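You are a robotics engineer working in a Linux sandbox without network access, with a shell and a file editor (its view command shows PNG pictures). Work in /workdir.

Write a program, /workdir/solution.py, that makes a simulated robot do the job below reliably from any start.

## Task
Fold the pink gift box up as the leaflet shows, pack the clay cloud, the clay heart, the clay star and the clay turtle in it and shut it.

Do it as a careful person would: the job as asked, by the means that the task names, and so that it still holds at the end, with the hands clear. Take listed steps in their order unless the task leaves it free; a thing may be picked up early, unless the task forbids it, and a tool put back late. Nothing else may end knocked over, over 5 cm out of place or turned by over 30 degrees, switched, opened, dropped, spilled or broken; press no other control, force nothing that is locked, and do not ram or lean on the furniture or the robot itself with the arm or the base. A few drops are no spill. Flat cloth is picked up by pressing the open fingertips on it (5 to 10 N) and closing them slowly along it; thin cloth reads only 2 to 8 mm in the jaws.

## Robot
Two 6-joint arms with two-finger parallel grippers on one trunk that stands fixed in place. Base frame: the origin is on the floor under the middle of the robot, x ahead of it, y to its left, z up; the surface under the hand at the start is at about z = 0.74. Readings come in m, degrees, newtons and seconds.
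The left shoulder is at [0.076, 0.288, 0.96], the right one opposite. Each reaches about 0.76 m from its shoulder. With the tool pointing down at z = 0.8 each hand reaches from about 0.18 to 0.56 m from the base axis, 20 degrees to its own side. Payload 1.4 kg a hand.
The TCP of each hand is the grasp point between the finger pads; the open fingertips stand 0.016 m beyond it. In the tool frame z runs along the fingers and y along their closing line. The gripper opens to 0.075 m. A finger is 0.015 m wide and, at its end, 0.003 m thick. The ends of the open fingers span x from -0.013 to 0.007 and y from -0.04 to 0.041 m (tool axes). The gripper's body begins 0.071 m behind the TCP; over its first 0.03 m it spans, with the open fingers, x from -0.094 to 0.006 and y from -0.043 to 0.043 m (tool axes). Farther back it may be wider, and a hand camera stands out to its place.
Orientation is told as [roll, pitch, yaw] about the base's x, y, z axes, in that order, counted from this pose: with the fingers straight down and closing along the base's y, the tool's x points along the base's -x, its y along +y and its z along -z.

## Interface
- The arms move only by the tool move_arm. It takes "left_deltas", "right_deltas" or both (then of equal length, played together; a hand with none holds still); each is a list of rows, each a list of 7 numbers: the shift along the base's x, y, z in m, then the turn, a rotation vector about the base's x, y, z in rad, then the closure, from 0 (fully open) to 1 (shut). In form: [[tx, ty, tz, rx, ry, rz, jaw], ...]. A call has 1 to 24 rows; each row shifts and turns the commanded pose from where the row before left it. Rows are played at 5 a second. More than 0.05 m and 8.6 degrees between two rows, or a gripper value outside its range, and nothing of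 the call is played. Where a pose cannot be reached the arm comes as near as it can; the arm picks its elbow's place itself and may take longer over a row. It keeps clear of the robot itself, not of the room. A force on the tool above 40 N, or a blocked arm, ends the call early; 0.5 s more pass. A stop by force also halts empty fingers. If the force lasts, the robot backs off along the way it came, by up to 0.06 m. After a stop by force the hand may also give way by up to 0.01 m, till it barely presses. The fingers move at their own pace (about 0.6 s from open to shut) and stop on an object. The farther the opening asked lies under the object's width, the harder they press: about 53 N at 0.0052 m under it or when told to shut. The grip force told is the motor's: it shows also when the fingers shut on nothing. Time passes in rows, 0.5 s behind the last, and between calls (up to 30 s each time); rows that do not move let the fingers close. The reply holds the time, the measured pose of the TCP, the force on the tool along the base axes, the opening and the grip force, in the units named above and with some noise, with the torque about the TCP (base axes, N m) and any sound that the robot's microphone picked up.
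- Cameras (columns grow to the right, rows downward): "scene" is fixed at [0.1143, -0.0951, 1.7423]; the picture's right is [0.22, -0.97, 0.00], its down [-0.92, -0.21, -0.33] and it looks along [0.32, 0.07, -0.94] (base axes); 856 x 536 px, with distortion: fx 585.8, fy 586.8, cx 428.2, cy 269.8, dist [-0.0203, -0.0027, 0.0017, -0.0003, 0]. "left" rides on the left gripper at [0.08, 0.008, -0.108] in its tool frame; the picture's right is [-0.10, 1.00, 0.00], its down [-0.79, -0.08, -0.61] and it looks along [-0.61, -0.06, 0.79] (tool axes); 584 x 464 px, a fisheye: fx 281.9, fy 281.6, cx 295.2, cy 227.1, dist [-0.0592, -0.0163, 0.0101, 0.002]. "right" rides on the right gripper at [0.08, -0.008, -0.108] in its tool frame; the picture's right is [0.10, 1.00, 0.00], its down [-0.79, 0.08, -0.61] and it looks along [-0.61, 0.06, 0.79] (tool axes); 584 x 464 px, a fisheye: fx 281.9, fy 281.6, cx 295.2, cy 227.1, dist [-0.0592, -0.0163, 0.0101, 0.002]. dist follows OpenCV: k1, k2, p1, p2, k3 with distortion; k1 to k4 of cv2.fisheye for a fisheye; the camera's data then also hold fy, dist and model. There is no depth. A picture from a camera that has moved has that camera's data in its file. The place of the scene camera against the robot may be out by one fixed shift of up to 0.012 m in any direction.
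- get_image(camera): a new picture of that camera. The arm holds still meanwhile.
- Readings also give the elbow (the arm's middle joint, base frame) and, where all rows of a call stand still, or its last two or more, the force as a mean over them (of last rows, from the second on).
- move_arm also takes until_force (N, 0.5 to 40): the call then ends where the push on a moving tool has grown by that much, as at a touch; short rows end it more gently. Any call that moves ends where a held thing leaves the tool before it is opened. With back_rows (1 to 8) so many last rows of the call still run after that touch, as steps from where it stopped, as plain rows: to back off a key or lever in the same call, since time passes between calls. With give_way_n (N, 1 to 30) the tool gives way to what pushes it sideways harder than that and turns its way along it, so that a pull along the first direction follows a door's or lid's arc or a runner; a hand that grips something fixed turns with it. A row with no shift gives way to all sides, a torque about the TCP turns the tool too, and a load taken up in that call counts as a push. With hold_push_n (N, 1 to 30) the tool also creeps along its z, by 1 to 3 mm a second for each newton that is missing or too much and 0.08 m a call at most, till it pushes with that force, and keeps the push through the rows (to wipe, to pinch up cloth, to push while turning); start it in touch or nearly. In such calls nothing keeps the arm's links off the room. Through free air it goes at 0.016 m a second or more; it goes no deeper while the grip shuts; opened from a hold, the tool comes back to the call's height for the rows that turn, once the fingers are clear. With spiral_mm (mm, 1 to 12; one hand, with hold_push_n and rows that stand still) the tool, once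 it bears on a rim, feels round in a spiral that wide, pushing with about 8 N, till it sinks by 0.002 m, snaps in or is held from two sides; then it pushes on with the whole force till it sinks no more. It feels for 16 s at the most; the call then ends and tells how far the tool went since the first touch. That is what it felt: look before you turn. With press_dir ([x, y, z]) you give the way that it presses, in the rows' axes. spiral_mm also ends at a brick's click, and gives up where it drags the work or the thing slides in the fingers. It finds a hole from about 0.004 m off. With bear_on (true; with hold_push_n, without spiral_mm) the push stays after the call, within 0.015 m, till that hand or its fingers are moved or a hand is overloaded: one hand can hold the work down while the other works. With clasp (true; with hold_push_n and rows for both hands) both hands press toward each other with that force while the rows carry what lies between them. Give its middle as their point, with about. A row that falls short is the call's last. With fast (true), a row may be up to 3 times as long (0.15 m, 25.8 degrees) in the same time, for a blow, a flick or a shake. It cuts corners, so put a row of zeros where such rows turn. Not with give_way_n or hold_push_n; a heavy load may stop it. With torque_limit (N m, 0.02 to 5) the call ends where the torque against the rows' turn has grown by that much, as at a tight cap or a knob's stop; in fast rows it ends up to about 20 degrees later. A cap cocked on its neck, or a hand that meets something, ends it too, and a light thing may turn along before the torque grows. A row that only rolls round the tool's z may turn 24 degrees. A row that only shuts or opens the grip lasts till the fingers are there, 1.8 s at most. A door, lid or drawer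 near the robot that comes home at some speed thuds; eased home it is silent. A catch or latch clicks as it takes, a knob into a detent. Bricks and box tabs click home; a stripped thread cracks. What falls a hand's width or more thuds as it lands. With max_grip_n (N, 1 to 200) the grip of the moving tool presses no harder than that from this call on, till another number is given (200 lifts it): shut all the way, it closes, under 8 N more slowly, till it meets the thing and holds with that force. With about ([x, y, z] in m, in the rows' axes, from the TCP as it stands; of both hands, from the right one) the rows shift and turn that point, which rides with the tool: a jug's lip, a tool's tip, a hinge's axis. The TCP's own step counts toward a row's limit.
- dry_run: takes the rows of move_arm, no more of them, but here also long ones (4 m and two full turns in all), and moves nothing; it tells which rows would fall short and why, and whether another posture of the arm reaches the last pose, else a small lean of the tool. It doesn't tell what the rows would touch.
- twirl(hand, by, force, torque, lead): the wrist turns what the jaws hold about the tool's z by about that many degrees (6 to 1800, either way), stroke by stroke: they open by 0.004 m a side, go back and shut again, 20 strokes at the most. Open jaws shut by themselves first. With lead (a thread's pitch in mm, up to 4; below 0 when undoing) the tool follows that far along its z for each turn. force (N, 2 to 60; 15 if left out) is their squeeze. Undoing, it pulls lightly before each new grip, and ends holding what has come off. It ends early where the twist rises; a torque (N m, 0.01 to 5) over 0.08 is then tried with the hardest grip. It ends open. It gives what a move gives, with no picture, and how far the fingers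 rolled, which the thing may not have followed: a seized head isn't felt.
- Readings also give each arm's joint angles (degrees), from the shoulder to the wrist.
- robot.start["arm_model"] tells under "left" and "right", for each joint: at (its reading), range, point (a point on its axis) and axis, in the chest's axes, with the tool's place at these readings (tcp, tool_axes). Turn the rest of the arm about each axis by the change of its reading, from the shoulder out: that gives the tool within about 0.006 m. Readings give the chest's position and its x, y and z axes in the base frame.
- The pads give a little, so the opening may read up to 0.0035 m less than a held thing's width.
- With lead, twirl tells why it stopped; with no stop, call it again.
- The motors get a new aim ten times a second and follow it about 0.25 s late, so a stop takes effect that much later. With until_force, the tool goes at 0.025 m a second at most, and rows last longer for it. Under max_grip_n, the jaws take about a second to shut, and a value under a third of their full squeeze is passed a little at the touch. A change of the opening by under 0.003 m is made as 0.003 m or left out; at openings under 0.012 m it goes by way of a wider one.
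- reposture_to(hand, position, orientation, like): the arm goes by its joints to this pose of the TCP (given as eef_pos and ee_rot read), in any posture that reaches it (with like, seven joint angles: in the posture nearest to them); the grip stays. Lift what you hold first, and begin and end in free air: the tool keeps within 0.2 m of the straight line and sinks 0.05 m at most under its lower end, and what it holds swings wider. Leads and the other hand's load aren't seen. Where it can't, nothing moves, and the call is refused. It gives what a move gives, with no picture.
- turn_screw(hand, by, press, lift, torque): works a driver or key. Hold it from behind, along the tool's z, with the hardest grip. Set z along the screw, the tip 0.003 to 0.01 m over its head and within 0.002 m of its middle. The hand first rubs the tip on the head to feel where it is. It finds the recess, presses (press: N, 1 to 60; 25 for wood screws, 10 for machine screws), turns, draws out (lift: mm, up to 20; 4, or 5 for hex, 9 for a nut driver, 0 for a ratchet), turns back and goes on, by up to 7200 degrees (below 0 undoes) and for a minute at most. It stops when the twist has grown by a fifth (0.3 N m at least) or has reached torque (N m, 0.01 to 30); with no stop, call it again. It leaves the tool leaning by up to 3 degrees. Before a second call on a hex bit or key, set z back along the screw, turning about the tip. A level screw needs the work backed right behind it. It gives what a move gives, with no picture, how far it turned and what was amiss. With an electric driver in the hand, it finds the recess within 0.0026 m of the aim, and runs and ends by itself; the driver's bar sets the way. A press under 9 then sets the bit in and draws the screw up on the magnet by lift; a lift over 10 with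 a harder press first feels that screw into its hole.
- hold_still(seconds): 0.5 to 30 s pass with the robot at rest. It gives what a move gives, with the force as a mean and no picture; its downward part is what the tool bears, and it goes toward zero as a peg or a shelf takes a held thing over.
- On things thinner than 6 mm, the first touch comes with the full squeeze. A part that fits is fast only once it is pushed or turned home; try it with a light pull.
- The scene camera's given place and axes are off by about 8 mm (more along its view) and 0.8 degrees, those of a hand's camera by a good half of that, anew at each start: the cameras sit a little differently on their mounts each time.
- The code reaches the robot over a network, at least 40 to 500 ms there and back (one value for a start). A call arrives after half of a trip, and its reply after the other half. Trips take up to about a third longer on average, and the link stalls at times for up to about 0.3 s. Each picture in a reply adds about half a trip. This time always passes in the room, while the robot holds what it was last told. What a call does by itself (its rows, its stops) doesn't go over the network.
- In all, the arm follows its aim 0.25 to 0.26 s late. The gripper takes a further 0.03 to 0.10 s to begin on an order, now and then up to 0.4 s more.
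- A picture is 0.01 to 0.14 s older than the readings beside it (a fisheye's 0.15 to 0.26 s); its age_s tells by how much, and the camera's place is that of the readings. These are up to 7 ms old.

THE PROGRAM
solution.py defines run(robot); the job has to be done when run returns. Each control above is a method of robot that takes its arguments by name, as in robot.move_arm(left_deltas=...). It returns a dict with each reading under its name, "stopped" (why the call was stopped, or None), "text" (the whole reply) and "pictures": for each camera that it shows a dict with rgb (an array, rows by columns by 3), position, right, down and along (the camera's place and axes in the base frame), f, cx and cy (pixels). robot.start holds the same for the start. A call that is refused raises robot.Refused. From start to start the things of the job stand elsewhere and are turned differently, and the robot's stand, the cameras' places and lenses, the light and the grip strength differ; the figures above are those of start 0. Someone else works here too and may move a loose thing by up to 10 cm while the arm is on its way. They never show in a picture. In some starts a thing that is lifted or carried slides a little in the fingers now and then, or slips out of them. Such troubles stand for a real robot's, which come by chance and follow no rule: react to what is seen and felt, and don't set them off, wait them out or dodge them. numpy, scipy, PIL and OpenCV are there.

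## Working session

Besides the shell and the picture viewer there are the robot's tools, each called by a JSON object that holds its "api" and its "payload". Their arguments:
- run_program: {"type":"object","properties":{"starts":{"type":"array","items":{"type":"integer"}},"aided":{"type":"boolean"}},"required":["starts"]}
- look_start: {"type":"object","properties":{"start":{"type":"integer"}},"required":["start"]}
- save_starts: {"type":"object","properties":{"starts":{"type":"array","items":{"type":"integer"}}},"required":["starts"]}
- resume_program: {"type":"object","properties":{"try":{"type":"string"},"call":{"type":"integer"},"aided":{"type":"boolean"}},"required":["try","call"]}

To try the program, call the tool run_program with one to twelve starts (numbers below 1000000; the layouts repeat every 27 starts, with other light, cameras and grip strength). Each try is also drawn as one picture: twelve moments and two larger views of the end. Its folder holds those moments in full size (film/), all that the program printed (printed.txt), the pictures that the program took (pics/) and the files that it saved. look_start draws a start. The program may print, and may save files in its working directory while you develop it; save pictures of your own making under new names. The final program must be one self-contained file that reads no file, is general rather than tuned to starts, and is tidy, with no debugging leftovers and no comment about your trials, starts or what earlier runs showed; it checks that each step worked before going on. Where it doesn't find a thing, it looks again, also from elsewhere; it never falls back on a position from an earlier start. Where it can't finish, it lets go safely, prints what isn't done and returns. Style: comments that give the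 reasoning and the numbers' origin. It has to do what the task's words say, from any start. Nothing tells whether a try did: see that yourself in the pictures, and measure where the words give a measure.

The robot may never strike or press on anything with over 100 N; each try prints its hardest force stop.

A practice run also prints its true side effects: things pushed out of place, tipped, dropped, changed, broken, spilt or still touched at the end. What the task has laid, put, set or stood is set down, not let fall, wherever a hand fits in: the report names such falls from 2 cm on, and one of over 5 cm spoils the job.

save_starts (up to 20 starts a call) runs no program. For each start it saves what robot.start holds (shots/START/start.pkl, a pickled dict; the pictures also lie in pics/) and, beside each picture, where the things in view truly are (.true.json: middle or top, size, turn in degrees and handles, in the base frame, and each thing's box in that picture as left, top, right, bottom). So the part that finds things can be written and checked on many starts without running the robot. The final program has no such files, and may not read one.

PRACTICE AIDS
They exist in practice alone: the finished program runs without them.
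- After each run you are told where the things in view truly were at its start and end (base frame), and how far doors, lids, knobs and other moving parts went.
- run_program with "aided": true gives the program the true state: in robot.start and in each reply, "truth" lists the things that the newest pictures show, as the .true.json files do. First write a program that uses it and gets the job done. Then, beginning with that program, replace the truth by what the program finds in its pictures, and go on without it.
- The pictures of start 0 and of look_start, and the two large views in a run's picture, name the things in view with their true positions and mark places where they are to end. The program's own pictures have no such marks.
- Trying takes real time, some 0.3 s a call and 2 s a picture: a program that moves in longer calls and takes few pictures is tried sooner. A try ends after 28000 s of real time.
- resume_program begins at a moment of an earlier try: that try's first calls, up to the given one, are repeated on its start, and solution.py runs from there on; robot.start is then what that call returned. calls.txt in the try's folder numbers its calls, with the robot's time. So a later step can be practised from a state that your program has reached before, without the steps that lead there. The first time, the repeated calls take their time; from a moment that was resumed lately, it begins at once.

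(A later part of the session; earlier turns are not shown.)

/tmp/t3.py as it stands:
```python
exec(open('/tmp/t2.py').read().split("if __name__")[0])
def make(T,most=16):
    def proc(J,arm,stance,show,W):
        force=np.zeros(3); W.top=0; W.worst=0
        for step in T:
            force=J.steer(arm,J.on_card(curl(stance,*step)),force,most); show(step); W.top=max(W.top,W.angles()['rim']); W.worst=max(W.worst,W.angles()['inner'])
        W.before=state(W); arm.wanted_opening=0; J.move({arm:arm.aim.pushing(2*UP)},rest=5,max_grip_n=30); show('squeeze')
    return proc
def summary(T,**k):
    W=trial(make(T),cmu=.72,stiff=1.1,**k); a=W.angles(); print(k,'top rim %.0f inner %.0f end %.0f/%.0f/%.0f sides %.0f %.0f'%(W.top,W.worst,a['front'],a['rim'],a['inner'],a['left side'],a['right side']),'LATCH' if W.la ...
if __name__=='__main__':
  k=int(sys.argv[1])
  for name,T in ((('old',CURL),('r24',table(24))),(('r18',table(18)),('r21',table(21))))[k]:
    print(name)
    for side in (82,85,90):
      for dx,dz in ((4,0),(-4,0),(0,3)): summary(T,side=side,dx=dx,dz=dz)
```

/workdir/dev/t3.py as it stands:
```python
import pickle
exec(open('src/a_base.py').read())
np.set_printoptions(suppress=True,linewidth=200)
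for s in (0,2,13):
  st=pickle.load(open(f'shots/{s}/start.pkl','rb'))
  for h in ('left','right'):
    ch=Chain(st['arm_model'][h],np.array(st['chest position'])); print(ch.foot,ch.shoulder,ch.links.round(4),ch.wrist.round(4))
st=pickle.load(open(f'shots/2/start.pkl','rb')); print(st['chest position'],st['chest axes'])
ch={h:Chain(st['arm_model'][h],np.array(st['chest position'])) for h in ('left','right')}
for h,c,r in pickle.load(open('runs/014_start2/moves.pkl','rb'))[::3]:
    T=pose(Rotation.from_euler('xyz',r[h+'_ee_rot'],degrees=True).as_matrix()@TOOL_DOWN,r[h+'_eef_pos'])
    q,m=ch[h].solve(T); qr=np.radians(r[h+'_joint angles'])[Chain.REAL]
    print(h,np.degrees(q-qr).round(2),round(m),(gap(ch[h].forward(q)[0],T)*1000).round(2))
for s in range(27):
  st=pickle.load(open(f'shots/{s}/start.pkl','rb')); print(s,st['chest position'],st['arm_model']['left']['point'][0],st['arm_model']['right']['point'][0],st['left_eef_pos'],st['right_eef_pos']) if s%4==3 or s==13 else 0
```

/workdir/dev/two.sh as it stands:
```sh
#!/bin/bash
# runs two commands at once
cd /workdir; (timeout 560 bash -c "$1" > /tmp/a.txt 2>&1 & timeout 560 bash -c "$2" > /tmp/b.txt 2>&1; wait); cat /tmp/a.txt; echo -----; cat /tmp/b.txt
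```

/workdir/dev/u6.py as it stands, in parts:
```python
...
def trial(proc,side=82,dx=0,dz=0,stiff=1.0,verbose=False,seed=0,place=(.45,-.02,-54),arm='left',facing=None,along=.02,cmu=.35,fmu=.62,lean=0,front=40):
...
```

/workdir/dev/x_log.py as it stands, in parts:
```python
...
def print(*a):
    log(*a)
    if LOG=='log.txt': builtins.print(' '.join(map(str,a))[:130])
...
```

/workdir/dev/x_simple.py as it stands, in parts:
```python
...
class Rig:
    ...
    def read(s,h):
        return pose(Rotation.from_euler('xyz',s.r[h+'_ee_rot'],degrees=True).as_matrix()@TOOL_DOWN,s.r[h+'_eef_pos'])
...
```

```bash
cd /workdir && cat > /tmp/t6.py <<'EOF'
exec(open('/tmp/t3.py').read().split("\nif __name__")[0])
def T1(a,b): return [(32, 0, 20, 58, 22), (50, 0, 20, 63, 34), (65, 0, 22, 68, 40), (78, 4, 26, 70, 40), (88, 12, a, 70, 44),
 (89,32,a,68,58),(89,52,b+9,66,68),(89,70,b+3,64,68),(88,86,b,62,64),(87,102,b+2,62,52),(87,118,b+6,64,0),(87,134,b+12,68,0),(88,150,35,74,0),(89,166,35,82,0),(90,180,34,90,0)]
if __name__=='__main__':
  k=int(sys.argv[1])
  for name,T in ((('30 18',T1(30,18)),),(('30 21',T1(30,21)),))[k]:
    print(name)
    for side in (83,89):
      for dx,dz in ((6,0),(-6,0),(0,5),(0,-5),(4,4),(-4,4),(4,-4),(-4,-4)): summary(T,side=side,dx=dx,dz=dz)
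EOF
dev/two.sh "python /tmp/t6.py 0" "python /tmp/t6.py 1" 2>&1 | cut -c1-260
```

```text
30 18
{'side': 83, 'dx': 6, 'dz': 0} top rim 58 inner 117 end 90/52/127 sides 84 85  46
{'side': 83, 'dx': -6, 'dz': 0} top rim 92 inner 91 end 89/89/91 sides 90 90 LATCH 46
{'side': 83, 'dx': 0, 'dz': 5} top rim 89 inner 91 end 90/89/92 sides 90 90 LATCH 48
{'side': 83, 'dx': 0, 'dz': -5} top rim 89 inner 91 end 90/89/92 sides 90 90 LATCH 45
{'side': 83, 'dx': 4, 'dz': 4} top rim 94 inner 91 end 90/89/92 sides 90 90 LATCH 48
{'side': 83, 'dx': -4, 'dz': 4} top rim 91 inner 91 end 89/89/92 sides 90 90 LATCH 46
{'side': 83, 'dx': 4, 'dz': -4} top rim 60 inner 120 end 89/54/125 sides 85 86  48
{'side': 83, 'dx': -4, 'dz': -4} top rim 56 inner 119 end 89/43/125 sides 83 83  46
{'side': 89, 'dx': 6, 'dz': 0} top rim 95 inner 75 end 91/89/82 sides 90 90  46
{'side': 89, 'dx': -6, 'dz': 0} top rim 93 inner 91 end 89/89/91 sides 90 91 LATCH 46
{'side': 89, 'dx': 0, 'dz': 5} top rim 90 inner 91 end 90/89/92 sides 90 90 LATCH 47
{'side': 89, 'dx': 0, 'dz': -5} top rim 96 inner 91 end 90/89/91 sides 90 90 LATCH 46
{'side': 89, 'dx': 4, 'dz': 4} top rim 89 inner 91 end 90/89/92 sides 90 91 LATCH 47
{'side': 89, 'dx': -4, 'dz': 4} top rim 95 inner 80 end 89/89/91 sides 91 91 LATCH 46
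{'side': 89, 'dx': 4, 'dz': -4} top rim 92 inner 91 end 90/89/91 sides 90 90 LATCH 48
{'side': 89, 'dx': -4, 'dz': -4} top rim 96 inner 92 end 91/89/91 sides 90 90 LATCH 46
-----
30 21
{'side': 83, 'dx': 6, 'dz': 0} top rim 92 inner 91 end 91/89/92 sides 90 90 LATCH 44
{'side': 83, 'dx': -6, 'dz': 0} top rim 89 inner 92 end 90/89/92 sides 90 90 LATCH 46
{'side': 83, 'dx': 0, 'dz': 5} top rim 92 inner 91 end 90/89/92 sides 90 90 LATCH 48
{'side': 83, 'dx': 0, 'dz': -5} top rim 59 inner 122 end 89/53/126 sides 84 85  45
{'side': 83, 'dx': 4, 'dz': 4} top rim 66 inner 108 end 90/65/115 sides 88 87  48
{'side': 83, 'dx': -4, 'dz': 4} top rim 92 inner 91 end 89/89/92 sides 90 90 LATCH 46
{'side': 83, 'dx': 4, 'dz': -4} top rim 89 inner 92 end 90/89/92 sides 90 90 LATCH 48
{'side': 83, 'dx': -4, 'dz': -4} top rim 54 inner 124 end 90/53/127 sides 85 87  46
{'side': 89, 'dx': 6, 'dz': 0} top rim 94 inner 91 end 91/89/92 sides 90 90 LATCH 44
{'side': 89, 'dx': -6, 'dz': 0} top rim 94 inner 91 end 89/89/91 sides 90 91 LATCH 46
{'side': 89, 'dx': 0, 'dz': 5} top rim 89 inner 91 end 90/89/91 sides 90 90 LATCH 47
{'side': 89, 'dx': 0, 'dz': -5} top rim 93 inner 92 end 90/89/92 sides 90 90 LATCH 45
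{'side': 89, 'dx': 4, 'dz': 4} top rim 96 inner 70 end 90/93/74 sides 90 90  45
{'side': 89, 'dx': -4, 'dz': 4} top rim 91 inner 91 end 89/89/92 sides 90 90 LATCH 46
{'side': 89, 'dx': 4, 'dz': -4} top rim 89 inner 91 end 91/89/91 sides 90 90 LATCH 46
{'side': 89, 'dx': -4, 'dz': -4} top rim 96 inner 91 end 89/89/91 sides 90 90 LATCH 46
```

```bash
cd /workdir && cat > /tmp/t4.py <<'EOF'
exec(open('/tmp/t6.py').read().split("\nif __name__")[0])
k=int(sys.argv[1])
if k==0: trial(make(T1(30,18)),cmu=.72,stiff=1.1,side=89,dx=6,verbose=True)
else: trial(make(T1(30,21)),cmu=.72,stiff=1.1,side=89,dx=4,dz=4,verbose=True)
EOF
dev/two.sh "python /tmp/t4.py 0 | tail -10" "python /tmp/t4.py 1 | tail -10" 2>&1 | cut -c1-260
```

```text
   21 (89, 52, 27, 66, 68) front=91 rim=40 inner=14 ls=89 l=90 rs=90 r=90  [(-113, 49), (-51, 77)] [ 7.1 -3.2] {'lfinger-1|inner': 6.8, 'front|lfe': 3.6, 'front|rfe': 3.7}
   24 (89, 70, 21, 64, 68) front=91 rim=51 inner=14 ls=89 l=90 rs=90 r=90  [(-108, 39), (-47, 70)] [ 7.5 -5.5] {'lfinger-1|inner': 7.5, 'front|lfe': 3.2, 'front|rfe': 3.2, 'rim|lfe': 1.6}
   27 (88, 86, 18, 62, 64) front=91 rim=58 inner=14 ls=89 l=90 rs=90 r=90  [(-97, 34), (-42, 67)] [ 4.7 -6.4] {'lfinger-1|inner': 6.8, 'front|lfe': 1.4, 'front|rfe': 2.1, 'rim|lfe': 1.9}
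   30 (87, 102, 20, 62, 52) front=90 rim=68 inner=16 ls=89 l=90 rs=90 r=90  [(-86, 33), (-41, 60)] [ 2.2 -8.2] {'lfinger-1|inner': 7.2}
   33 (87, 118, 24, 64, 0) front=91 rim=92 inner=17 ls=90 l=90 rs=90 r=90  [(-82, 31), (-52, 46)] [  5.4 -13.4] {'front|lfinger1': 5.9, 'lfinger-1|inner': 11.3, 'front|lfe': 4.8, 'front|rfe': 2.4, 'rim|lfe': 9.7, 'rim|rfe': 3.4}
   36 (87, 134, 30, 68, 0) front=91 rim=95 inner=23 ls=90 l=90 rs=90 r=90  [(-82, 29), (-51, 41)] [  7.7 -14. ] {'front|lfinger1': 10.7, 'lfinger-1|inner': 10.9, 'front|lfe': 6.4, 'front|rfe': 3.0, 'rim|lfe': 21.1, 'rim|rfe': 4.8}
   39 (88, 150, 35, 74, 0) front=91 rim=95 inner=36 ls=90 l=90 rs=90 r=90  [(-82, 28), (-54, 36)] [  8.  -13.8] {'front|lfinger1': 13.3, 'lfinger-1|inner': 11.0, 'front|lfe': 6.4, 'front|rfe': 2.0, 'rim|lfe': 24.5, 'rim|rfe': 5.9}
   42 (89, 166, 35, 82, 0) front=91 rim=95 inner=60 ls=90 l=90 rs=90 r=90  [(-83, 27), (-62, 29)] [  7.5 -14.1] {'front|lfinger1': 16.7, 'lfinger-1|inner': 10.7, 'front|lfe': 2.5, 'rim|lfe': 20.0, 'rim|rfe': 4.9}
   45 (90, 180, 34, 90, 0) front=90 rim=93 inner=75 ls=90 l=90 rs=90 r=90  [(-83, 25), (-67, 24)] [  6.9 -14.4] {'front|lfinger1': 38.5, 'lfinger-1|inner': 34.0, 'floor|tab1': 11.5, 'floor|tab-1': 11.5, 'front|lfe': 2.1, 'rim|lfe': 9.4, 'rim|rfe': 2.2}
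   46 squeeze front=91 rim=89 inner=82 ls=90 l=90 rs=90 r=90  [(-83, 25), (-68, 25)] [0. 2.] {'front|lfinger1': 31.2, 'lfinger-1|inner': 28.5, 'floor|tab1': 6.1, 'floor|tab-1': 6.1}
-----
   22 (89, 52, 30, 66, 68) front=91 rim=34 inner=14 ls=89 l=90 rs=90 r=90  [(-113, 55), (-51, 83)] [ 6.  -3.3] {'lfinger-1|inner': 6.3, 'front|lfe': 2.8, 'front|rfe': 3.7}
   25 (89, 70, 24, 64, 68) front=91 rim=45 inner=15 ls=89 l=90 rs=90 r=90  [(-105, 44), (-45, 76)] [ 5.4 -4.8] {'lfinger-1|inner': 6.2, 'front|lfe': 2.0, 'front|rfe': 2.0}
   28 (88, 86, 21, 62, 64) front=91 rim=53 inner=15 ls=89 l=90 rs=90 r=90  [(-98, 38), (-43, 71)] [ 3.8 -6.7] {'lfinger-1|inner': 6.9, 'front|rfe': 1.2}
   31 (87, 102, 23, 62, 52) front=90 rim=64 inner=17 ls=89 l=89 rs=90 r=89  [(-86, 36), (-41, 62)] [ 1.5 -8.3] {'lfinger-1|inner': 7.3}
   34 (87, 118, 27, 64, 0) front=91 rim=91 inner=16 ls=90 l=90 rs=90 r=90  [(-82, 30), (-50, 46)] [  2.8 -11. ] {'front|lfinger1': 1.7, 'lfinger-1|inner': 9.4, 'front|lfe': 1.8, 'front|rfe': 2.4, 'rim|lfe': 2.2}
   37 (87, 134, 33, 68, 0) front=91 rim=96 inner=24 ls=90 l=90 rs=90 r=90  [(-83, 25), (-49, 38)] [  6.  -14.8] {'front|lfinger1': 6.8, 'lfinger-1|inner': 10.5, 'front|lfe': 4.9, 'front|rfe': 2.5, 'rim|lfe': 20.7, 'rim|rfe': 7.7}
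   40 (88, 150, 35, 74, 0) front=91 rim=96 inner=40 ls=90 l=90 rs=90 r=90  [(-82, 25), (-54, 32)] [  7.  -14.4] {'front|lfinger1': 11.5, 'lfinger-1|inner': 10.0, 'front|lfe': 5.2, 'front|rfe': 2.2, 'rim|lfe': 18.8, 'rim|rfe': 7.4}
   43 (89, 166, 35, 82, 0) front=91 rim=96 inner=63 ls=90 l=90 rs=90 r=90  [(-83, 23), (-63, 25)] [  7.3 -14.2] {'front|lfinger1': 14.4, 'lfinger-1|inner': 9.2, 'front|lfe': 2.3, 'front|rfe': 1.8, 'rim|lfe': 15.4, 'rim|rfe': 6.1}
   44 (90, 180, 34, 90, 0) front=91 rim=96 inner=70 ls=90 l=90 rs=90 r=90  [(-82, 22), (-65, 23)] [  7.4 -14.2] {'front|lfinger1': 48.1, 'lfinger-1|inner': 46.4, 'floor|tab1': 14.4, 'floor|tab-1': 14.4, 'front|lfe': 2.6, 'front|rfe': 2.0, 'rim|lfe': 16.9, 'rim
   45 squeeze front=90 rim=93 inner=74 ls=90 l=89 rs=90 r=89  [(-83, 23), (-67, 23)] [0. 2.] {'front|lfinger1': 30.4, 'lfinger-1|inner': 32.0, 'floor|tab1': 7.9, 'floor|tab-1': 7.9, 'front|lfe': 1.6, 'rim|lfe': 5.5, 'rim|rfe': 2.8}
```

```bash
cd /workdir && cat dev/x_log.py dev/build.sh dev/ed.py
```

```text
# ---- development logging ----
import pickle, builtins, os, traceback, time
np.set_printoptions(suppress=True,linewidth=200,precision=3)
GUARD=globals().get('GUARD',True); LOG=globals().get('LOG','log.txt'); STOP=globals().get('STOP',None); RESUME=globals().get('RESUME',None); SAVE=globals().get('SAVE','')
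def log(*a): builtins.print(*a,file=open(LOG,'a'))
def print(*a):
    log(*a)
    if LOG=='log.txt': builtins.print(' '.join(map(str,a))[:130])
TRUE_={'front wall':'front','wall top':'rim','inner wall':'inner','back wall':'back','lid flap':'flap','left lid wing':'left wing','right lid wing':'right wing'}
def short(k): return ''.join(w[0] for w in k.split()) if ' ' in k else k
def parse(T):
    out={'angles':{},'figs':{}}
    for t in T or ():
        n=t['name']
        if n=='pink gift box': out['place']=np.array([*t['centre'][:2],(t['yaw']+270)%360-180]); out['tilt']=t['tilt']
        elif n.startswith('clay'): out['figs'][n[5:]]=np.array(t['centre'])
        elif 'now' in t: out['angles'][TRUE_.get(n[14:],n[14:])]=t['now']
    return out
class Counted:
    def __init__(s,robot,n=0): s.r=robot; s.n=n; s.start=robot.start; s.Refused=robot.Refused; s.clock=0; s.truth=None; s.moves=[]; s.job=None
    def __getattr__(s,k):
        def f(**kw):
            s.n+=1; r=getattr(s.r,k)(**kw); s.clock=r.get('clock',s.clock)
            if k=='get_image': s.truth=r.get('truth'); s.pic={a:b for a,b in r['pictures'][kw['camera']].items() if a!='rgb' or SAVE}
            elif k!='dry_run':
                ex={a:b for a,b in r.items() if not a.startswith(('left_','right_','chest','left joints','right joints')) and a not in('text','clock','truth','pictures','stops so far') and not a.startswith(('stopped in','head pan','hardest press')) and b}
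                if ex: log('   !!',s.n,str(ex)[:300])
                fr=[f.name for f in traceback.extract_stack()[:-1] if f.name not in('play','move','work','run','<lambda>','f','<module>')][-3:]
                s.moves.append(dict(n=s.n,clock=s.clock,by=fr,r={a:b for a,b in r.items() if a.startswith(('left_','right_'))},card=s.job.card and (s.job.card.frame,s.job.card.angles),aim={a.name:(a.aim.tool,a.force,a.point,a.wanted_opening,a.offsets) for a in s.job.arms}))
            return r
        return f
LOOKS=[]
_picture=Sight.picture
def picture(s,arm,pic=None):
    p=_picture(s,arm,pic); r=s.robot; p.truth=parse(r.truth)
    p.entry=dict(n=r.n,cam=arm.name if arm else 'scene',pic=r.pic,truth=p.truth,arms={a.name:(a.joints,a.goal,a.offsets,a.mount,a.opening,a.wanted_opening) for a in s.arms}); LOOKS.append(p.entry); return p
Sight.picture=picture
def errors(s,T):
    d=flat_place(s.card.frame)-T.get('place',flat_place(s.card.frame)); d[2]=(d[2]+180)%360-180
    return d,{k:s.card.angles[k]-v for k,v in T['angles'].items()}
_fit=Sight.fit; FITS=[]
def fit(s,*a): FITS.append(_fit(s,*a)); return FITS[-1]
Sight.fit=fit
_study=Sight.study
def study(s,p,**k):
    p.entry['prior']=(s.state.copy(),s.covariance.copy()); p.entry['held']=bool(s.holder); FITS.clear(); t=time.time(); ok=_study(s,p,**k); T=p.truth; d,da=errors(s,T); p.entry['post']=s.state.copy(); f=max(FITS,key=lambda f:f.score)
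    log('   look',s.robot.n,p.entry['cam'][0],'ok' if ok else 'BAD','%d/%d'%(f.right,f.wrong),*(['x%d'%len(FITS)] if len(FITS)>1 else []),(d*[1e3,1e3,1]).round().astype(int),*(['tilt',T['tilt']] if T.get('tilt',0)>1 else []),' '.join('%s=%.0f%+.0f'%(short(k),T['angles'][k],v) for k,v in da.items() if abs(v)>3.5))
    if GUARD and 'place' in T and T['tilt']<4 and (not ok or norm(d[:2])>.016 or abs(d[2])>5 or max(map(abs,da.values()),default=0)>15):
        log('   GUARD'); s.state,s.covariance=p.entry['prior']; s.state,s.covariance=s.reset(PLACE,T['place']*[1,1,np.pi/180],[.004,.004,.015])
        for k,v in T['angles'].items(): s.state,s.covariance=s.reset([3+FOLDS.index(k)],np.radians(v),.02)
        f=_fit(s,p,s.state,s.covariance); log('   refit %d/%d'%(f.right,f.wrong))
        if f.wrong<.4*f.right: s.state,s.covariance=f.state,f.covariance
        s.card=s.card_of(s.state,True); ok=True
        for a in s.arms: a.offsets=s.state[ERRORS[a.name]][:12].reshape(2,6).sum(0)
    return ok
Sight.study=study
_choose=Worker.choose
def choose(s,*a,**k):
    t=time.time(); p=_choose(s,*a,**k); w,h=p.way,p.helper
    log('   plan',getattr(w,'name',''),w.arm.name,flat_place(p.frame).round(2),'score %.2f'%p.score,h and (h.wall,round(h.cost,2)),'%.1fs'%(time.time()-t)); return p
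Worker.choose=choose
_allows=Worker.robot_allows
def allows(s,*a):
    ok=_allows(s,*a)
    if not ok: log('   refused by dry run')
    return ok
Worker.robot_allows=allows
def peek(s,arm,tag):
    s.robot.get_image(camera=arm.name if arm else 'scene'); T=parse(s.robot.truth); LOOKS.append(dict(n=s.robot.n,cam=arm.name if arm else 'scene',pic=s.robot.pic,truth=T,arms={a.name:(a.joints,a.goal,a.offsets,a.mount,a.opening,a.wanted_opening) for a in s.arms}))
    d,da=errors(s,T); log('   peek',s.robot.n,tag,(d*[1e3,1e3,1]).round().astype(int),'tilt',T.get('tilt'),' '.join('%s=%.0f'%(short(k),v) for k,v in sorted(T['angles'].items()) if abs(v)>3))
if globals().get('PEEK'):
    def wrap(cls,name,when):
        f=getattr(cls,name)
        def g(s,*a,**k):
            if name=='wait':
                f(s,*a,**k)
                if a[0]>=DWELL: peek(s,s.holder and s.other(s.holder.arm) if 'crease' in [x.name for x in traceback.extract_stack()] else s.holder and s.holder.arm,'dwell')
                return
            peek(s,a[0],name); return f(s,*a,**k)
        setattr(cls,name,g)
    wrap(Worker,'clamp',0); wrap(Rig,'wait',1)
if globals().get('STEERPEEK'):
    _steer=Rig.steer
    def steer(s,arm,*a,**k):
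        f=_steer(s,arm,*a,**k); peek(s,arm,'steer'); return f
    Rig.steer=steer
    _leave=Worker.open_and_leave
    def leave(s,arm):
        if 'front' in [x.name for x in traceback.extract_stack()]: peek(s,arm,'leave')
        _leave(s,arm)
    Worker.open_and_leave=leave
_rebase=Arm.rebase
def rebase(s):
    miss=gap(s.chain.forward(s.goal)[0],s.reading)
    if norm(miss*[1,1,1,.2,.2,.2])>.008: log('   rebase',JOB.robot.n,s.name,(miss[:3]*1e3).round(),np.degrees(miss[3:]).round(1))
    _rebase(s)
Arm.rebase=rebase
_withdraw=Job.withdraw; TROUBLES=[]
def withdraw(s):
    e=sys.exc_info()
    if e[2]: TROUBLES.append(1); log('   at',s.robot.n,[(f.name,f.lineno) for f in traceback.extract_tb(e[2])[1:]])
    _withdraw(s)
Job.withdraw=withdraw
import sys
_next=Job.next_step
def dump(s): pickle.dump(dict(looks=LOOKS,moves=s.robot.moves),open(SAVE+'log.pkl','wb'))
def next_step(s):
    step=_next(s); r=s.robot; T=parse(r.truth)
    if s.card:
        log('  state',flat_place(s.card.frame).round(3),' '.join('%s=%.0f'%(short(k),a) for k,a in s.card.angles.items() if abs(a)>3))
        if step and ('aside' in step[0] or 'pack' in step[0] or 'first' in step[0]):
            for e in LOOKS: T['figs'].update(e['truth']['figs'])
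            log('  figs',' '.join('%s %s%s'%(k,(f.place[:2]*1e3).round().astype(int),((f.place-T['figs'].get(k,f.place))[:2]*1e3).round().astype(int)) for k,f in s.figures.items()))
        if len(LOOKS)==13 and not RESUME: log('  survey',(errors(s,LOOKS[0]['truth'])[0]*[1e3,1e3,1]).round(),'leaflet',s.leaflet and (np.array([s.leaflet[1][0],[s.leaflet[1][0,0],s.leaflet[1][1,1]]])@s.leaflet[0]).ravel().round(2),'left_end %.2f'%s.left_end,[np.degrees(a.offsets).round(1).tolist() for a in s.arms])
    log('STEP',r.n,'t=%.0f'%r.clock,step and step[0]); dump(s)
    s.robot=None; pickle.dump(s,open(SAVE+'job%d.pkl'%r.n,'wb')) if not SAVE else None; s.robot=r
    if STOP and step and STOP(s,r,step[0]): print('DEV STOP before',step[0]); raise SystemExit_
    return step
Job.next_step=next_step
class Loader(pickle.Unpickler):
    def find_class(s,m,n): return globals()[n] if n in('Job','Arm','Chain','Card','Figure','Way','Stance') else super().find_class(m,n)
def _reduce(s):
    return dict.fromkeys,([],),None
class Saver(pickle.Pickler):
    def persistent_id(s,o): return o.__name__ if isinstance(o,type) and o.__name__ in('Job','Arm','Chain','Card','Figure','Way','Stance') else None
Loader.persistent_load=lambda s,n: globals()[n]
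_dump=pickle.dump
class pickle_:
    load=staticmethod(lambda f: Loader(f).load()); dump=staticmethod(lambda o,f: Saver(f).dump(o))
pickle=pickle_
_init=Job.__init__
def init(s,robot):
    global RESUME
    if isinstance(RESUME,list):
        def dist(c):
            L=[m for m in pickle.load(open('/workdir/runs/%s/log.pkl'%c[0],'rb'))['moves'] if m['n']<=c[1]][-1]
            return abs(L['clock']-robot.start['clock'])/100+sum(norm(np.subtract(L['r'][k],robot.start[k])) for k in('left_eef_pos','right_eef_pos'))*10
        RESUME=min(RESUME,key=dist); log('resumed',RESUME)
    if RESUME:
        s.__dict__.update(pickle.load(open('/workdir/runs/%s/job%d.pkl'%RESUME,'rb')).__dict__); s.robot=Counted(robot,RESUME[1])
        s.fickle=0
        for a in s.arms: a.doubts=[1,1/2,1/3]
    else: _init(s,Counted(robot))
    s.robot.job=s; globals()['JOB']=s
Job.__init__=init
_run=run
class SystemExit_(Exception): pass
def run(robot):
    try: _run(robot)
    except SystemExit_: pass
    except Exception: print(traceback.format_exc()[-1200:])
    dump(JOB)
#!/bin/sh
# build.sh [python line with dev settings]   |   build.sh final
cd /workdir; cat src/[a-g]_*.py > solution.py
[ "$1" = final ] || { echo "$1" >> solution.py; cat dev/x_log.py >> solution.py; }
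python3 -m py_compile solution.py
def edit(p,*pairs):
    p='/workdir/'+p; s=open(p).read()
    for a,b in pairs:
        if isinstance(a,tuple): i=s.index(a[0]); j=s.index(a[1],i) if a[1] else len(s); s=s[:i]+b+s[j:]; continue
        assert s.count(a)==1,(p,a,s.count(a)); s=s.replace(a,b)
    open(p,'w').write(s)
A,B,C,D,E,F,G=['src/%s.py'%n for n in ('a_base','b_card','c_arm','d_sight','e_work','f_steps','g_job')]
```

```bash
cd /workdir && cat src/d_sight.py
```

```text
# ---------------------------------------------------------------------------
# Seeing. One Kalman filter holds the card's place and creases together with
# the errors of the arms' readings and of the cameras' places. It is fed with
# the edges of the pink card, which each picture is searched for near where
# the filter expects them.
# ---------------------------------------------------------------------------
PLACE, CREASES = slice(0, 3), slice(3, 17)
TILT = slice(59, 62)  # a hand that holds the light card may lift and tip it a little
# For each hand: lasting errors of the joints, errors of this posture only, and the camera's mount.
ERRORS = {"left": slice(17, 35), "right": slice(35, 53), "scene": slice(53, 59)}
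POSTURE = np.radians([0.12, 0.15, 0.15, 0.35, 0.35, 0.35])
HAND_SPREAD = [*np.radians([1.8, 1.2, 1.2, 3.3, 3, 3]), *POSTURE, *[0.0013] * 3, *[0.006] * 3]
SPREAD = np.array([0.015, 0.015, 0.07, *[0.004] * 14, *HAND_SPREAD * 2, *[0.008] * 3, *[0.014] * 3, *[1e-4] * 3])
FIGURE_HEIGHT = 0.018


def lineage(name):
    return [name] + lineage(PANELS[name].parent) if name else []


CARRIED_BY = np.array([[fold in lineage(name) for fold in FOLDS] for name in NAMES])


def sample(image, pixels, outside):
    return cv2.remap(image.astype("float32"), pixels.astype("float32"), None, cv2.INTER_LINEAR, borderValue=outside)


def twists(axes, pivots):
    """For turns about these axes: the turn, and the speed of the point at the origin."""
    return np.hstack([axes, np.cross(pivots, axes)])


class Picture(View):
    """A picture sorted into pink, unknown (the robot is in the way) and the rest."""

    def __init__(self, picture, arm, blockers):
        super().__init__(picture)
        self.arm, self.joints = arm, arm and arm.joints
        self.errors = ERRORS[arm.name if arm else "scene"]
        rgb = cv2.GaussianBlur(self.rgb.astype("float32"), (0, 0), 0.8)
        self.magenta = rgb @ np.float32([1, -2, 1])
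        red, green, blue = np.moveaxis(np.log(rgb + 4), -1, 0)
        # A colour cast trades red for blue, so their sum tells the card (0.39) from the table (0) in any light.
        vivid = np.ptp(rgb, axis=-1) > 14
        self.colours = {"heart": vivid & (red - green > 0.95), "star": vivid & (green - blue > 0.65) & (red > green),
                        "turtle": vivid & (green - red > 0.2) & (green - blue > 0.2),
                        "cloud": vivid & (blue - red > 0.1) & (green - blue < 0.1)}
        self.pink = vivid & (red + blue - 2 * green > 0.22) & (red - green > 0.18) & ~self.colours["heart"]
        bright = rgb.max(-1)
        coloured = self.pink | np.any(list(self.colours.values()), 0)
        self.dark = (bright < 0.36 * np.percentile(bright, 88)) & ~coloured
        arms = np.zeros(bright.shape, "uint8")
        for *place, radius in moved(blockers, inverse(self.frame)):
            if place[2] > 0.03:
                size = (radius + 0.012) * self.focal[0] / (norm(place) if self.fisheye else place[2])
                cv2.circle(arms, tuple(map(int, self.project(np.array(place)))), int(size), 1, -1)
        self.unknown = self.dark | (arms > 0) & ~coloured

    def fingertips(self, expected):
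        """The pixels of the two open fingertips: the top of the black that rises from below."""
        found = []
        for centre in expected:
            steps = np.arange(-30, 30, 0.25)
            patch = sample(self.rgb[..., 0], centre + np.stack(np.meshgrid(steps, steps), -1), 0)
            parts = ndimage.label(patch < np.percentile(patch, [2, 70]).mean())[0]
            rows, columns = np.nonzero(parts == np.bincount(parts[-1], parts[-1] > 0).argmax())
            found.append(centre + [steps[columns[rows < rows.min() + 8]].mean(), steps[rows.min()]])
        return np.array(found)


class Edges:
    """Where a picture should show pink card end: against the room, or at a cut edge, which shows grey."""

    def __init__(self, card, camera, picture):
        eye, frames = camera[:3, 3], card.onto[EDGE_PANEL]
        face = CARD * (apply(card.into, eye)[EDGE_PANEL, 2] > CARD / 2)
        local = EDGE_POINT + np.where(EDGE_CUT, face, CARD / 2)[:, None] * UP
        points = np.einsum("nij,nj->ni", frames[:, :3, :3], local) + frames[:, :3, 3]
        normals = np.einsum("nij,nj->ni", frames[:, :3, :3], EDGE_NORMAL)
        rays, far = unit(points - eye), norm(points - eye)
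        tangents = np.cross(frames[:, :3, 2], normals)
        across = unit(np.cross(tangents, rays))
        across *= np.sign(dot(across, normals))[:, None]
        points = points + across * (CARD / 2 * ~EDGE_CUT)[:, None]  # a crease is round

        def pixels(points):
            return picture.project(apply(inverse(camera), points))

        centres = pixels(points)
        outward = unit(pixels(points + 1e-4 * tangents) - centres + 1e-9)[:, ::-1] * [1, -1]
        scale = dot(pixels(points + 1e-4 * across) - centres, outward) / 1e-4  # pixels for each m
        outward, scale = outward * np.sign(scale)[:, None], np.abs(scale) + 1e-6
        aside = across * (0.003 + 2.5 / scale.clip(100))[:, None]
        inside, outside = card.ranges(eye, points - aside), card.ranges(eye, points + aside)
        grey = CARD * np.maximum(0, -dot(normals, rays)) * EDGE_CUT * scale
        shown = ((card.ranges(eye, points) > 1 - 0.004 / far) & (inside < np.inf) & ((outside == np.inf) | (grey > 1.6))
                 & ((points - eye) @ camera[:3, 2] > 0.25 * far)
                 & (centres > 2).all(1) & (centres < np.array(picture.pink.shape[::-1]) - 3).all(1))
        self.picture, self.panels, self.free = picture, EDGE_PANEL[shown], outside[shown] == np.inf
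        self.centres, self.outward, self.scale, self.grey = centres[shown], outward[shown], scale[shown], grey[shown]
        self.levers = np.hstack([np.cross(points, across), across])[shown] * self.scale[:, None]

    def along(self, image, steps, outside=0):
        return sample(image, self.centres[:, None] + steps[..., None] * self.outward[:, None], outside)

    def find(self, widths):
        """For each point, how many pixels farther out the likeliest end of pink lies; nan if there is none."""
        picture, most = self.picture, int(2.5 * widths.max()) + 2
        steps = np.arange(-most, most + 1.0)
        drop = self.along(picture.magenta, steps - 1) - self.along(picture.magenta, steps + 1)
        share = drop / np.maximum(self.along(picture.magenta, steps - 2.5), 15)
        beyond = steps + self.grey[:, None] + 4
        fits = ((drop >= np.maximum(np.roll(drop, 1, 1), np.roll(drop, -1, 1))) & (share > 0.2)
                & (self.along(picture.pink, steps - 2.5) > 0.6) & (self.along(picture.unknown, beyond, 1) < 0.4)
                & ((self.along(picture.pink, beyond) < 0.4) | ~self.free[:, None]))
        scores = fits * np.minimum(share, 0.45) * np.exp(-0.5 * (steps / widths[:, None]) ** 2)
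        rows, best = np.arange(len(scores)), scores[:, 1:-1].argmax(1) + 1
        before, peak, after = (drop[rows, best + k] for k in (-1, 0, 1))
        fine = np.clip(0.5 * (before - after) / (before - 2 * peak + after - 1e-6), -0.5, 0.5)
        return np.where(scores[rows, best] > 0.01, steps[best] + fine, np.nan)

    def verdict(self):
        """How many points the picture bears out, and how many it belies."""
        slack = 2.5 + 0.0015 * self.scale
        steps = np.column_stack([-slack, slack + self.grey + 1])
        pink = self.along(self.picture.pink, steps) > 0.5
        known = self.along(self.picture.unknown, steps, 1) < 0.5
        met = np.abs(self.find(np.full(len(slack), 2.5))) < slack
        wrong = known[:, 0] & ~pink[:, 0] | self.free & pink[:, 1]
        lineless = ~self.free & pink.all(1) & (self.grey > 2.5)
        return met.sum(), (wrong & ~met).sum() + 0.5 * (lineless & ~met).sum()


class Figure:
    """A clay figure as seen: its middle, the ground that it covers around that, and how unsure its place is."""
    radius = 0.024

    def __init__(self, place, ground, spread):
        self.place, self.ground, self.spread = place, ground, spread

    def awkwardness(self, yaw):
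        """For jaws that close across this yaw: it is best to take it where it is narrow and its flanks are parallel."""
        along, across = (self.ground @ about(UP, yaw))[:, :2].T
        widths = [np.ptp(across[np.abs(along - middle) < 0.004]) if (np.abs(along - middle) < 0.004).any() else 0
                  for middle in (-0.005, 0.005)]
        return (max(widths) + abs(widths[0] - widths[1])) / 0.1


Fit = collections.namedtuple("Fit", "score right wrong state covariance")


class Sight(Rig):
    def __init__(self, robot):
        super().__init__(robot)
        self.state, self.covariance = np.zeros(len(SPREAD)), np.diag(SPREAD ** 2)
        self.card = None
        self.figures = {}
        self.taken = set()  # names of the figures that are in a hand or packed, and not looked for
        self.leaflet = None
        self.wall = 0.45  # the table's left end may stand at a wall; the left arm's foot needs this much room
        self.holder = None  # how a hand holds the card by a wall, if one does

    @staticmethod
    def card_of(state, flat=False):
        height, *tilt = state[TILT] * (not flat)
        frame = pose(turn([*tilt, 0]) @ about(UP, np.degrees(state[2])), [*state[:2], TABLE + height])
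        return Card(frame, dict(zip(FOLDS, np.degrees(state[CREASES]))))

    def camera(self, picture, state=None):
        """The camera's true pose, and how it moves with each of its errors."""
        errors = (self.state if state is None else state)[picture.errors]
        if picture.arm:
            chain = picture.arm.chain
            tool, points, axes = chain.forward(picture.joints + errors[:6] + errors[6:12])
            moves = [twists(axes, np.array([chain.foot, *points, points[3]]))] * 2
            # The fingertips are seen, so the camera's mount can only be turned about them.
            pivot, mount = tool @ shift(TIP), shift(-TIP) @ picture.arm.mount
        else:
            pivot, mount, moves = picture.frame, np.eye(4), []
        axes = pivot[:3, :3].T
        moves += [np.hstack([0 * axes, axes]), twists(axes, pivot[:3, 3])]
        return pivot @ pose(turn(errors[-3:]), errors[-6:-3]) @ mount, np.vstack(moves)

    def fit(self, picture, mean, covariance):
        """Iterated Kalman update; the search for edges narrows from round to round."""
        state, prior = mean.copy(), np.linalg.inv(covariance)
        for number in range(10):
            card, (camera, moves) = self.card_of(state), self.camera(picture, state)
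            edges = Edges(card, camera, picture)
            if len(edges.panels) < 5:
                return Fit(0, 0, 0, mean, covariance)
            hinges = np.array([card.axes(name) for name in FOLDS])
            slopes = np.zeros((len(edges.panels), len(state)))
            shifts, turns = edges.levers[:, 3:], edges.levers @ twists(np.eye(3), card.frame[:3, 3]).T
            slopes[:, PLACE] = np.column_stack([shifts[:, :2], turns[:, 2]])
            slopes[:, TILT] = np.column_stack([shifts[:, 2], turns[:, :2]])
            slopes[:, CREASES] = edges.levers @ twists(-hinges[:, :3, 1], hinges[:, :3, 3]).T * CARRIED_BY[edges.panels]
            slopes[:, picture.errors] = -edges.levers @ moves.T
            widths = np.clip(np.sqrt(dot(slopes @ covariance, slopes)).clip(max=22) * 1.3 * 0.68 ** number, 1.6, None)
            misses = edges.find(widths)
            found, misses, step = np.isfinite(misses), np.nan_to_num(misses), 0 * state
            # Neighbouring points share their errors, so each counts as three times as unsure as it is.
            noise = 9 * (0.6 ** 2 + (0.0006 * edges.scale) ** 2) + widths ** 2
            for _ in range(4):
                weights = found / noise / (1 + ((misses - slopes @ step) / widths) ** 2) ** 2
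                information = prior + slopes.T * weights @ slopes
                step = np.linalg.solve(information, slopes.T @ (weights * misses) + prior @ (mean - state))
            state = state + step
        right, wrong = Edges(self.card_of(state), self.camera(picture, state)[0], picture).verdict()
        return Fit(right - 2 * wrong, right, wrong, state, np.linalg.inv(information))

    def reset(self, index, value, spread, state=None, covariance=None):
        """The filter's state with some of its parts known anew."""
        state = (self.state if state is None else state).copy()
        covariance = (self.covariance if covariance is None else covariance).copy()
        index = np.arange(len(state))[index]
        covariance[index], covariance[:, index] = 0, 0
        state[index], covariance[index, index] = value, np.square(spread)
        return state, covariance

    def seeds(self, pictures, around, far, turned):
        """The few places within this distance and turn that put most of the card on pink."""
        shape = Card(np.eye(4), self.card.angles if self.card else None)
        points = np.vstack([apply(shape.frames[name], 0.8 * panel.rim[::2] + 0.2 * panel.rim.mean(0))
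                            for name, panel in PANELS.items()])
        steps = np.linspace(-far, far, 25)
        places = around + np.array(list(itertools.product(steps, steps, np.arange(-turned, turned + 1, 6))))
        scores = np.zeros(len(places))
        for picture in pictures:
            worth = cv2.GaussianBlur(np.where(picture.pink, 1.0, -1.5 * ~picture.unknown), (0, 0), 4)
            frames = inverse(self.camera(picture)[0]) @ place_at(*places.T)
            for part in np.array_split(np.arange(len(places)), 1 + len(places) // 3000):
                scores[part] += sample(worth, picture.project(apply(frames[part], points)), 0).sum(1)
        found = []
        for _ in range(3):
            found.append(places[scores.argmax()])
            scores[norm((places - found[-1]) / [0.03, 0.03, 15]) < 1] = -np.inf
        return [place * [1, 1, np.pi / 180] for place in found]

    @staticmethod
    def good(fit):
        return fit.wrong <= 0.16 * fit.right + 2

    def study(self, picture, far=0.12, turned=30):
        """Fits the card to a picture; tells whether it is there as believed, or within this distance and turn."""
        if picture.arm:
            self.state, self.covariance = self.reset(picture.errors.start + np.arange(6, 12), 0, POSTURE)
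        self.state, self.covariance = self.reset(TILT, 0, [0.005, 0.05, 0.05] if self.holder else 1e-4)
        best = self.fit_creases(picture, self.state, self.covariance)
        if not self.good(best):
            fits = [self.fit_creases(picture, *self.reset(PLACE, seed, [0.012, 0.012, 0.07]))
                    for seed in self.seeds([picture], flat_place(self.card.frame), far, turned)]
            best = max([fit for fit in fits if fit.right > 45] + [best], key=lambda fit: fit.score)
        if self.good(best):
            self.state, self.covariance = best.state, best.covariance
            self.card = self.card_of(self.state, flat=True)
        for arm in self.arms:
            arm.offsets = self.state[ERRORS[arm.name]][:12].reshape(2, 6).sum(0)
        return self.good(best)

    def fit_creases(self, picture, *prior):
        """Like fit, but a crease that is all but unknown is tried at several angles."""
        best = self.fit(picture, *prior)
        for index in np.flatnonzero(np.diag(prior[1])[CREASES] > np.radians(20) ** 2) + CREASES.start:
            fits = [self.fit(picture, *self.reset([index], angle, 0.2, *prior))
                    for angle in np.radians(np.arange(0, 101, 20))]
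            scores = [fit.score for fit in fits]
            if np.ptp(scores) > 12 and max(scores) > best.score:
                best = fits[np.argmax(scores)]
                prior = self.reset([index], best.state[index], 0.15, *prior)
        return best

    def believe(self, card, spread=0.003, loose=(), doubt=7):
        """After a deed: the card should now be like this, give or take this far, and some degrees in changed creases."""
        self.state[PLACE] = flat_place(card.frame) * [1, 1, np.pi / 180]
        self.covariance[PLACE, PLACE] += np.diag([1, 1, 60]) * spread ** 2
        for index, name in enumerate(FOLDS, CREASES.start):
            if name in loose or abs(card.angles[name] - self.card.angles[name]) > 0.5:
                self.state, self.covariance = self.reset([index], np.radians(card.angles[name]), np.radians(doubt))
            elif card.angles[name] > 5:
                self.covariance[index, index] += np.radians(0.7) ** 2
        self.card = self.card_of(self.state, flat=True)

    def picture(self, arm, picture=None):
        name = arm.name if arm else "scene"
        if picture is None:
            if arm:
                self.wait(0.5)  # a hand's picture is a quarter of a second old
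            picture = self.robot.get_image(camera=name)["pictures"][name]
        return Picture(picture, arm, np.vstack([other.balls() for other in self.arms if other is not arm]))

    def look(self, arm, strict=True, **search):
        """Looks with a hand's camera, or with the scene's; gives the names of the figures seen."""
        picture = self.picture(arm)
        self.believe(self.card, 0.001)
        found, seen = self.study(picture, **search), self.spot_figures(picture)
        if strict and not found:
            raise Trouble("the card does not look as it should")
        return seen

    def mount_camera(self, arm, pictures):
        """Shifts the camera's mount till the open fingertips are where the pictures show them."""
        tips = TIP + np.array([[0.006, side * (arm.opening / 2 + 0.0025), 0] for side in (1, -1)])
        expected = pictures[0].project(apply(inverse(arm.mount), tips))
        pixels = np.median([picture.fingertips(expected) for picture in pictures], 0)
        rays = pictures[0].rays(pixels) @ arm.mount[:3, :3].T
        across = np.eye(3) - rays[:, :, None] * rays[:, None]
        place = np.linalg.solve(across.sum(0), np.einsum("kij,kj->i", across, tips))
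        if norm(place - arm.mount[:3, 3]) < 0.025:
            arm.mount = pose(arm.mount[:3, :3], place)

    def fit_all(self, pictures, state):
        """Learns anew from these pictures; gives their score, how many of them fit, and the filter's state."""
        covariance, fits = np.diag(SPREAD ** 2), []
        for picture in pictures:
            if picture.arm:
                state, covariance = self.reset(picture.errors.start + np.arange(6, 12), 0, POSTURE, state, covariance)
            fit = self.fit(picture, state, covariance)
            if self.good(fit):
                state, covariance = fit.state, fit.covariance
                fits.append(fit)
        return sum(fit.score for fit in fits), len(fits), state, covariance

    def find_blank(self, pictures):
        """Searches the table for the flat blank, and learns the arms' errors from its known cut."""
        outcomes, seeds = [], []
        for x, y, heading in self.seeds(pictures[:3], np.array([0.4, 0, 0]), 0.24, 177):
            # Turned end for end about a point 0.07 m toward the lid, the blank covers nearly the same ground.
            seeds += [(x, y, heading), (x + 0.14 * np.cos(heading), y + 0.14 * np.sin(heading), heading + np.pi)]
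        for seed in seeds:
            outcomes.append(self.fit_all(pictures, self.reset(PLACE, seed, 0, 0 * SPREAD)[0]))
            if outcomes[-1][1] == len(pictures):
                break
        score, count, state, covariance = max(outcomes, key=lambda outcome: outcome[0])
        if count < 0.7 * len(pictures) or score < 300:
            raise Trouble("the flat blank is not to be seen")
        state[2] = (state[2] + np.pi) % (2 * np.pi) - np.pi
        self.state, self.covariance, self.card = state, covariance, self.card_of(state)
        for arm in self.arms:
            arm.offsets = state[ERRORS[arm.name]][:6].copy()

    def spot_figures(self, picture):
        """Notes the figures that this picture shows better than they were known, or elsewhere; gives their names."""
        camera, seen = self.camera(picture)[0], []

        def on_table(pixels):
            rays = picture.rays(pixels) @ camera[:3, :3].T
            far = (TABLE + FIGURE_HEIGHT / 2 + 0.001 - camera[2, 3]) / np.minimum(rays[:, 2], -1e-3)
            return camera[:3, 3] + far[:, None] * rays, far, rays

        for name, mask in picture.colours.items():
            parts = ndimage.label(ndimage.binary_closing(mask, iterations=2))[0]
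            sizes = np.bincount(parts.ravel())
            for part in np.argsort(-sizes[1:])[:4] + 1 if name not in self.taken else ():
                blob = parts == part
                pixels = np.argwhere(blob)[:, ::-1]
                (place,), (far,), (ray,) = on_table([pixels.mean(0)])
                # From above a figure covers some 10 square cm, from the side 5.
                area = len(pixels) * (far / picture.focal[0]) ** 2
                if len(pixels) < 14 or not 2e-4 < area < 25e-4 or not (0.1 < place[0] < 0.9 and abs(place[1]) < 0.7):
                    continue
                ring = ndimage.binary_dilation(blob, iterations=4) & ~ndimage.binary_dilation(blob)
                hidden = picture.dark[ring].mean() > 0.08 or area < 4.5e-4 or blob[[0, -1]].any() or blob[:, [0, -1]].any()
                spread = 0.001 + 0.012 * far / ray[2] ** 2 + 0.012 * hidden
                known = self.figures.get(name)
                if not known or spread < 1.3 * known.spread or norm(place - known.place) > 2 * (spread + known.spread):
                    self.figures[name] = Figure(place, on_table(pixels)[0] - place, spread)
                seen.append(name)
                break
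        return seen

    def find_leaflet(self, pictures):
        """Triangulates its print, and gives those points. It stands like a tent, 0.4 m wide; it counts as a block."""
        sift, features, points = cv2.SIFT_create(contrastThreshold=0.02), [], [np.zeros((0, 3))]
        for picture in pictures:
            mask = ~ndimage.binary_dilation(ndimage.binary_opening(picture.unknown, iterations=3), iterations=5)
            spots, marks = sift.detectAndCompute(cv2.cvtColor(picture.rgb, cv2.COLOR_RGB2GRAY), mask.astype("uint8"))
            if len(spots) > 10:
                camera = self.camera(picture)[0]
                features.append((camera[:3, 3], picture.rays([spot.pt for spot in spots]) @ camera[:3, :3].T, marks))
        for (a, rays, marks), (b, others, more) in itertools.combinations(features, 2):
            # Only rays that lie in one plane with both cameras can meet.
            unlike = cdist(marks, more) + 1e4 * (np.abs(unit(np.cross(b - a, rays)) @ others.T) > 0.02)
            first, second = np.sort(unlike, 1)[:, :2].T
            matched = (first < 0.7 * second) & (first < 230)
            rays, others = rays[matched], others[unlike.argmin(1)[matched]]
            normals = np.cross(rays, others)
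            far = dot(np.cross(b - a, others), normals) / (dot(normals, normals) + 1e-12)
            points.append((a + far[:, None] * rays)[(far > 0.1) & (norm(normals) > 0.15)])
        points = np.vstack(points)
        points = points[((points > [0.36, -0.8, TABLE + 0.02]) & (points < [1.15, 0.8, TABLE + 0.3])).all(1)]
        chance, best = np.random.default_rng(0), np.zeros((0, 3))
        for _ in range(400 * (len(points) > 20)):
            a, b, c = points[chance.choice(len(points), 3, replace=False)]
            normal = unit(np.cross(b - a, c - a) + 1e-12)
            near = points[(np.abs((points - a) @ normal) < 0.012) & (norm(points - a) < 0.45)]
            if abs(normal[2]) < 0.6 and len(near) > len(best):
                best = near
        best = best[(cdist(best, best) < 0.05).sum(1) > 3]
        if len(best) < 20:
            return best[:0]
        normal = np.linalg.svd(best - best.mean(0), full_matrices=False)[2][2]
        normal *= -np.sign(normal[2])  # the board leans back
        axes = np.array([unit(normal[:2]), unit(normal[1::-1] * [-1, 1])])
        foot = (best.mean(0) @ normal - TABLE * normal[2]) / norm(normal[:2])
        along = best[:, :2] @ axes[1]
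        offsets = along - along[:, None]
        fitting = (offsets >= 0) & (offsets < 0.43)
        printed = fitting[fitting.sum(1).argmax()]
        low, high = along[printed].min(), along[printed].max()
        rim = max(0.015, 0.4 - (high - low))
        self.leaflet = axes, np.array([[foot - 0.005, low - rim], [foot + 0.17, high + rim]])
        return best[printed]

    def from_room(self, points):
        """How far these points are from the wall and from the leaflet, which is 0.29 m high."""
        if self.leaflet is None:
            beside = 0.52 - points[..., 0]  # till it is found, keep to the near half of the table
        else:
            axes, (low, high) = self.leaflet
            local = points[..., :2] @ axes.T
            beside = norm(np.maximum(np.maximum(low - local, local - high), 0))
        return np.minimum(np.maximum(beside, points[..., 2] - TABLE - 0.29), self.wall - points[..., 1])
```

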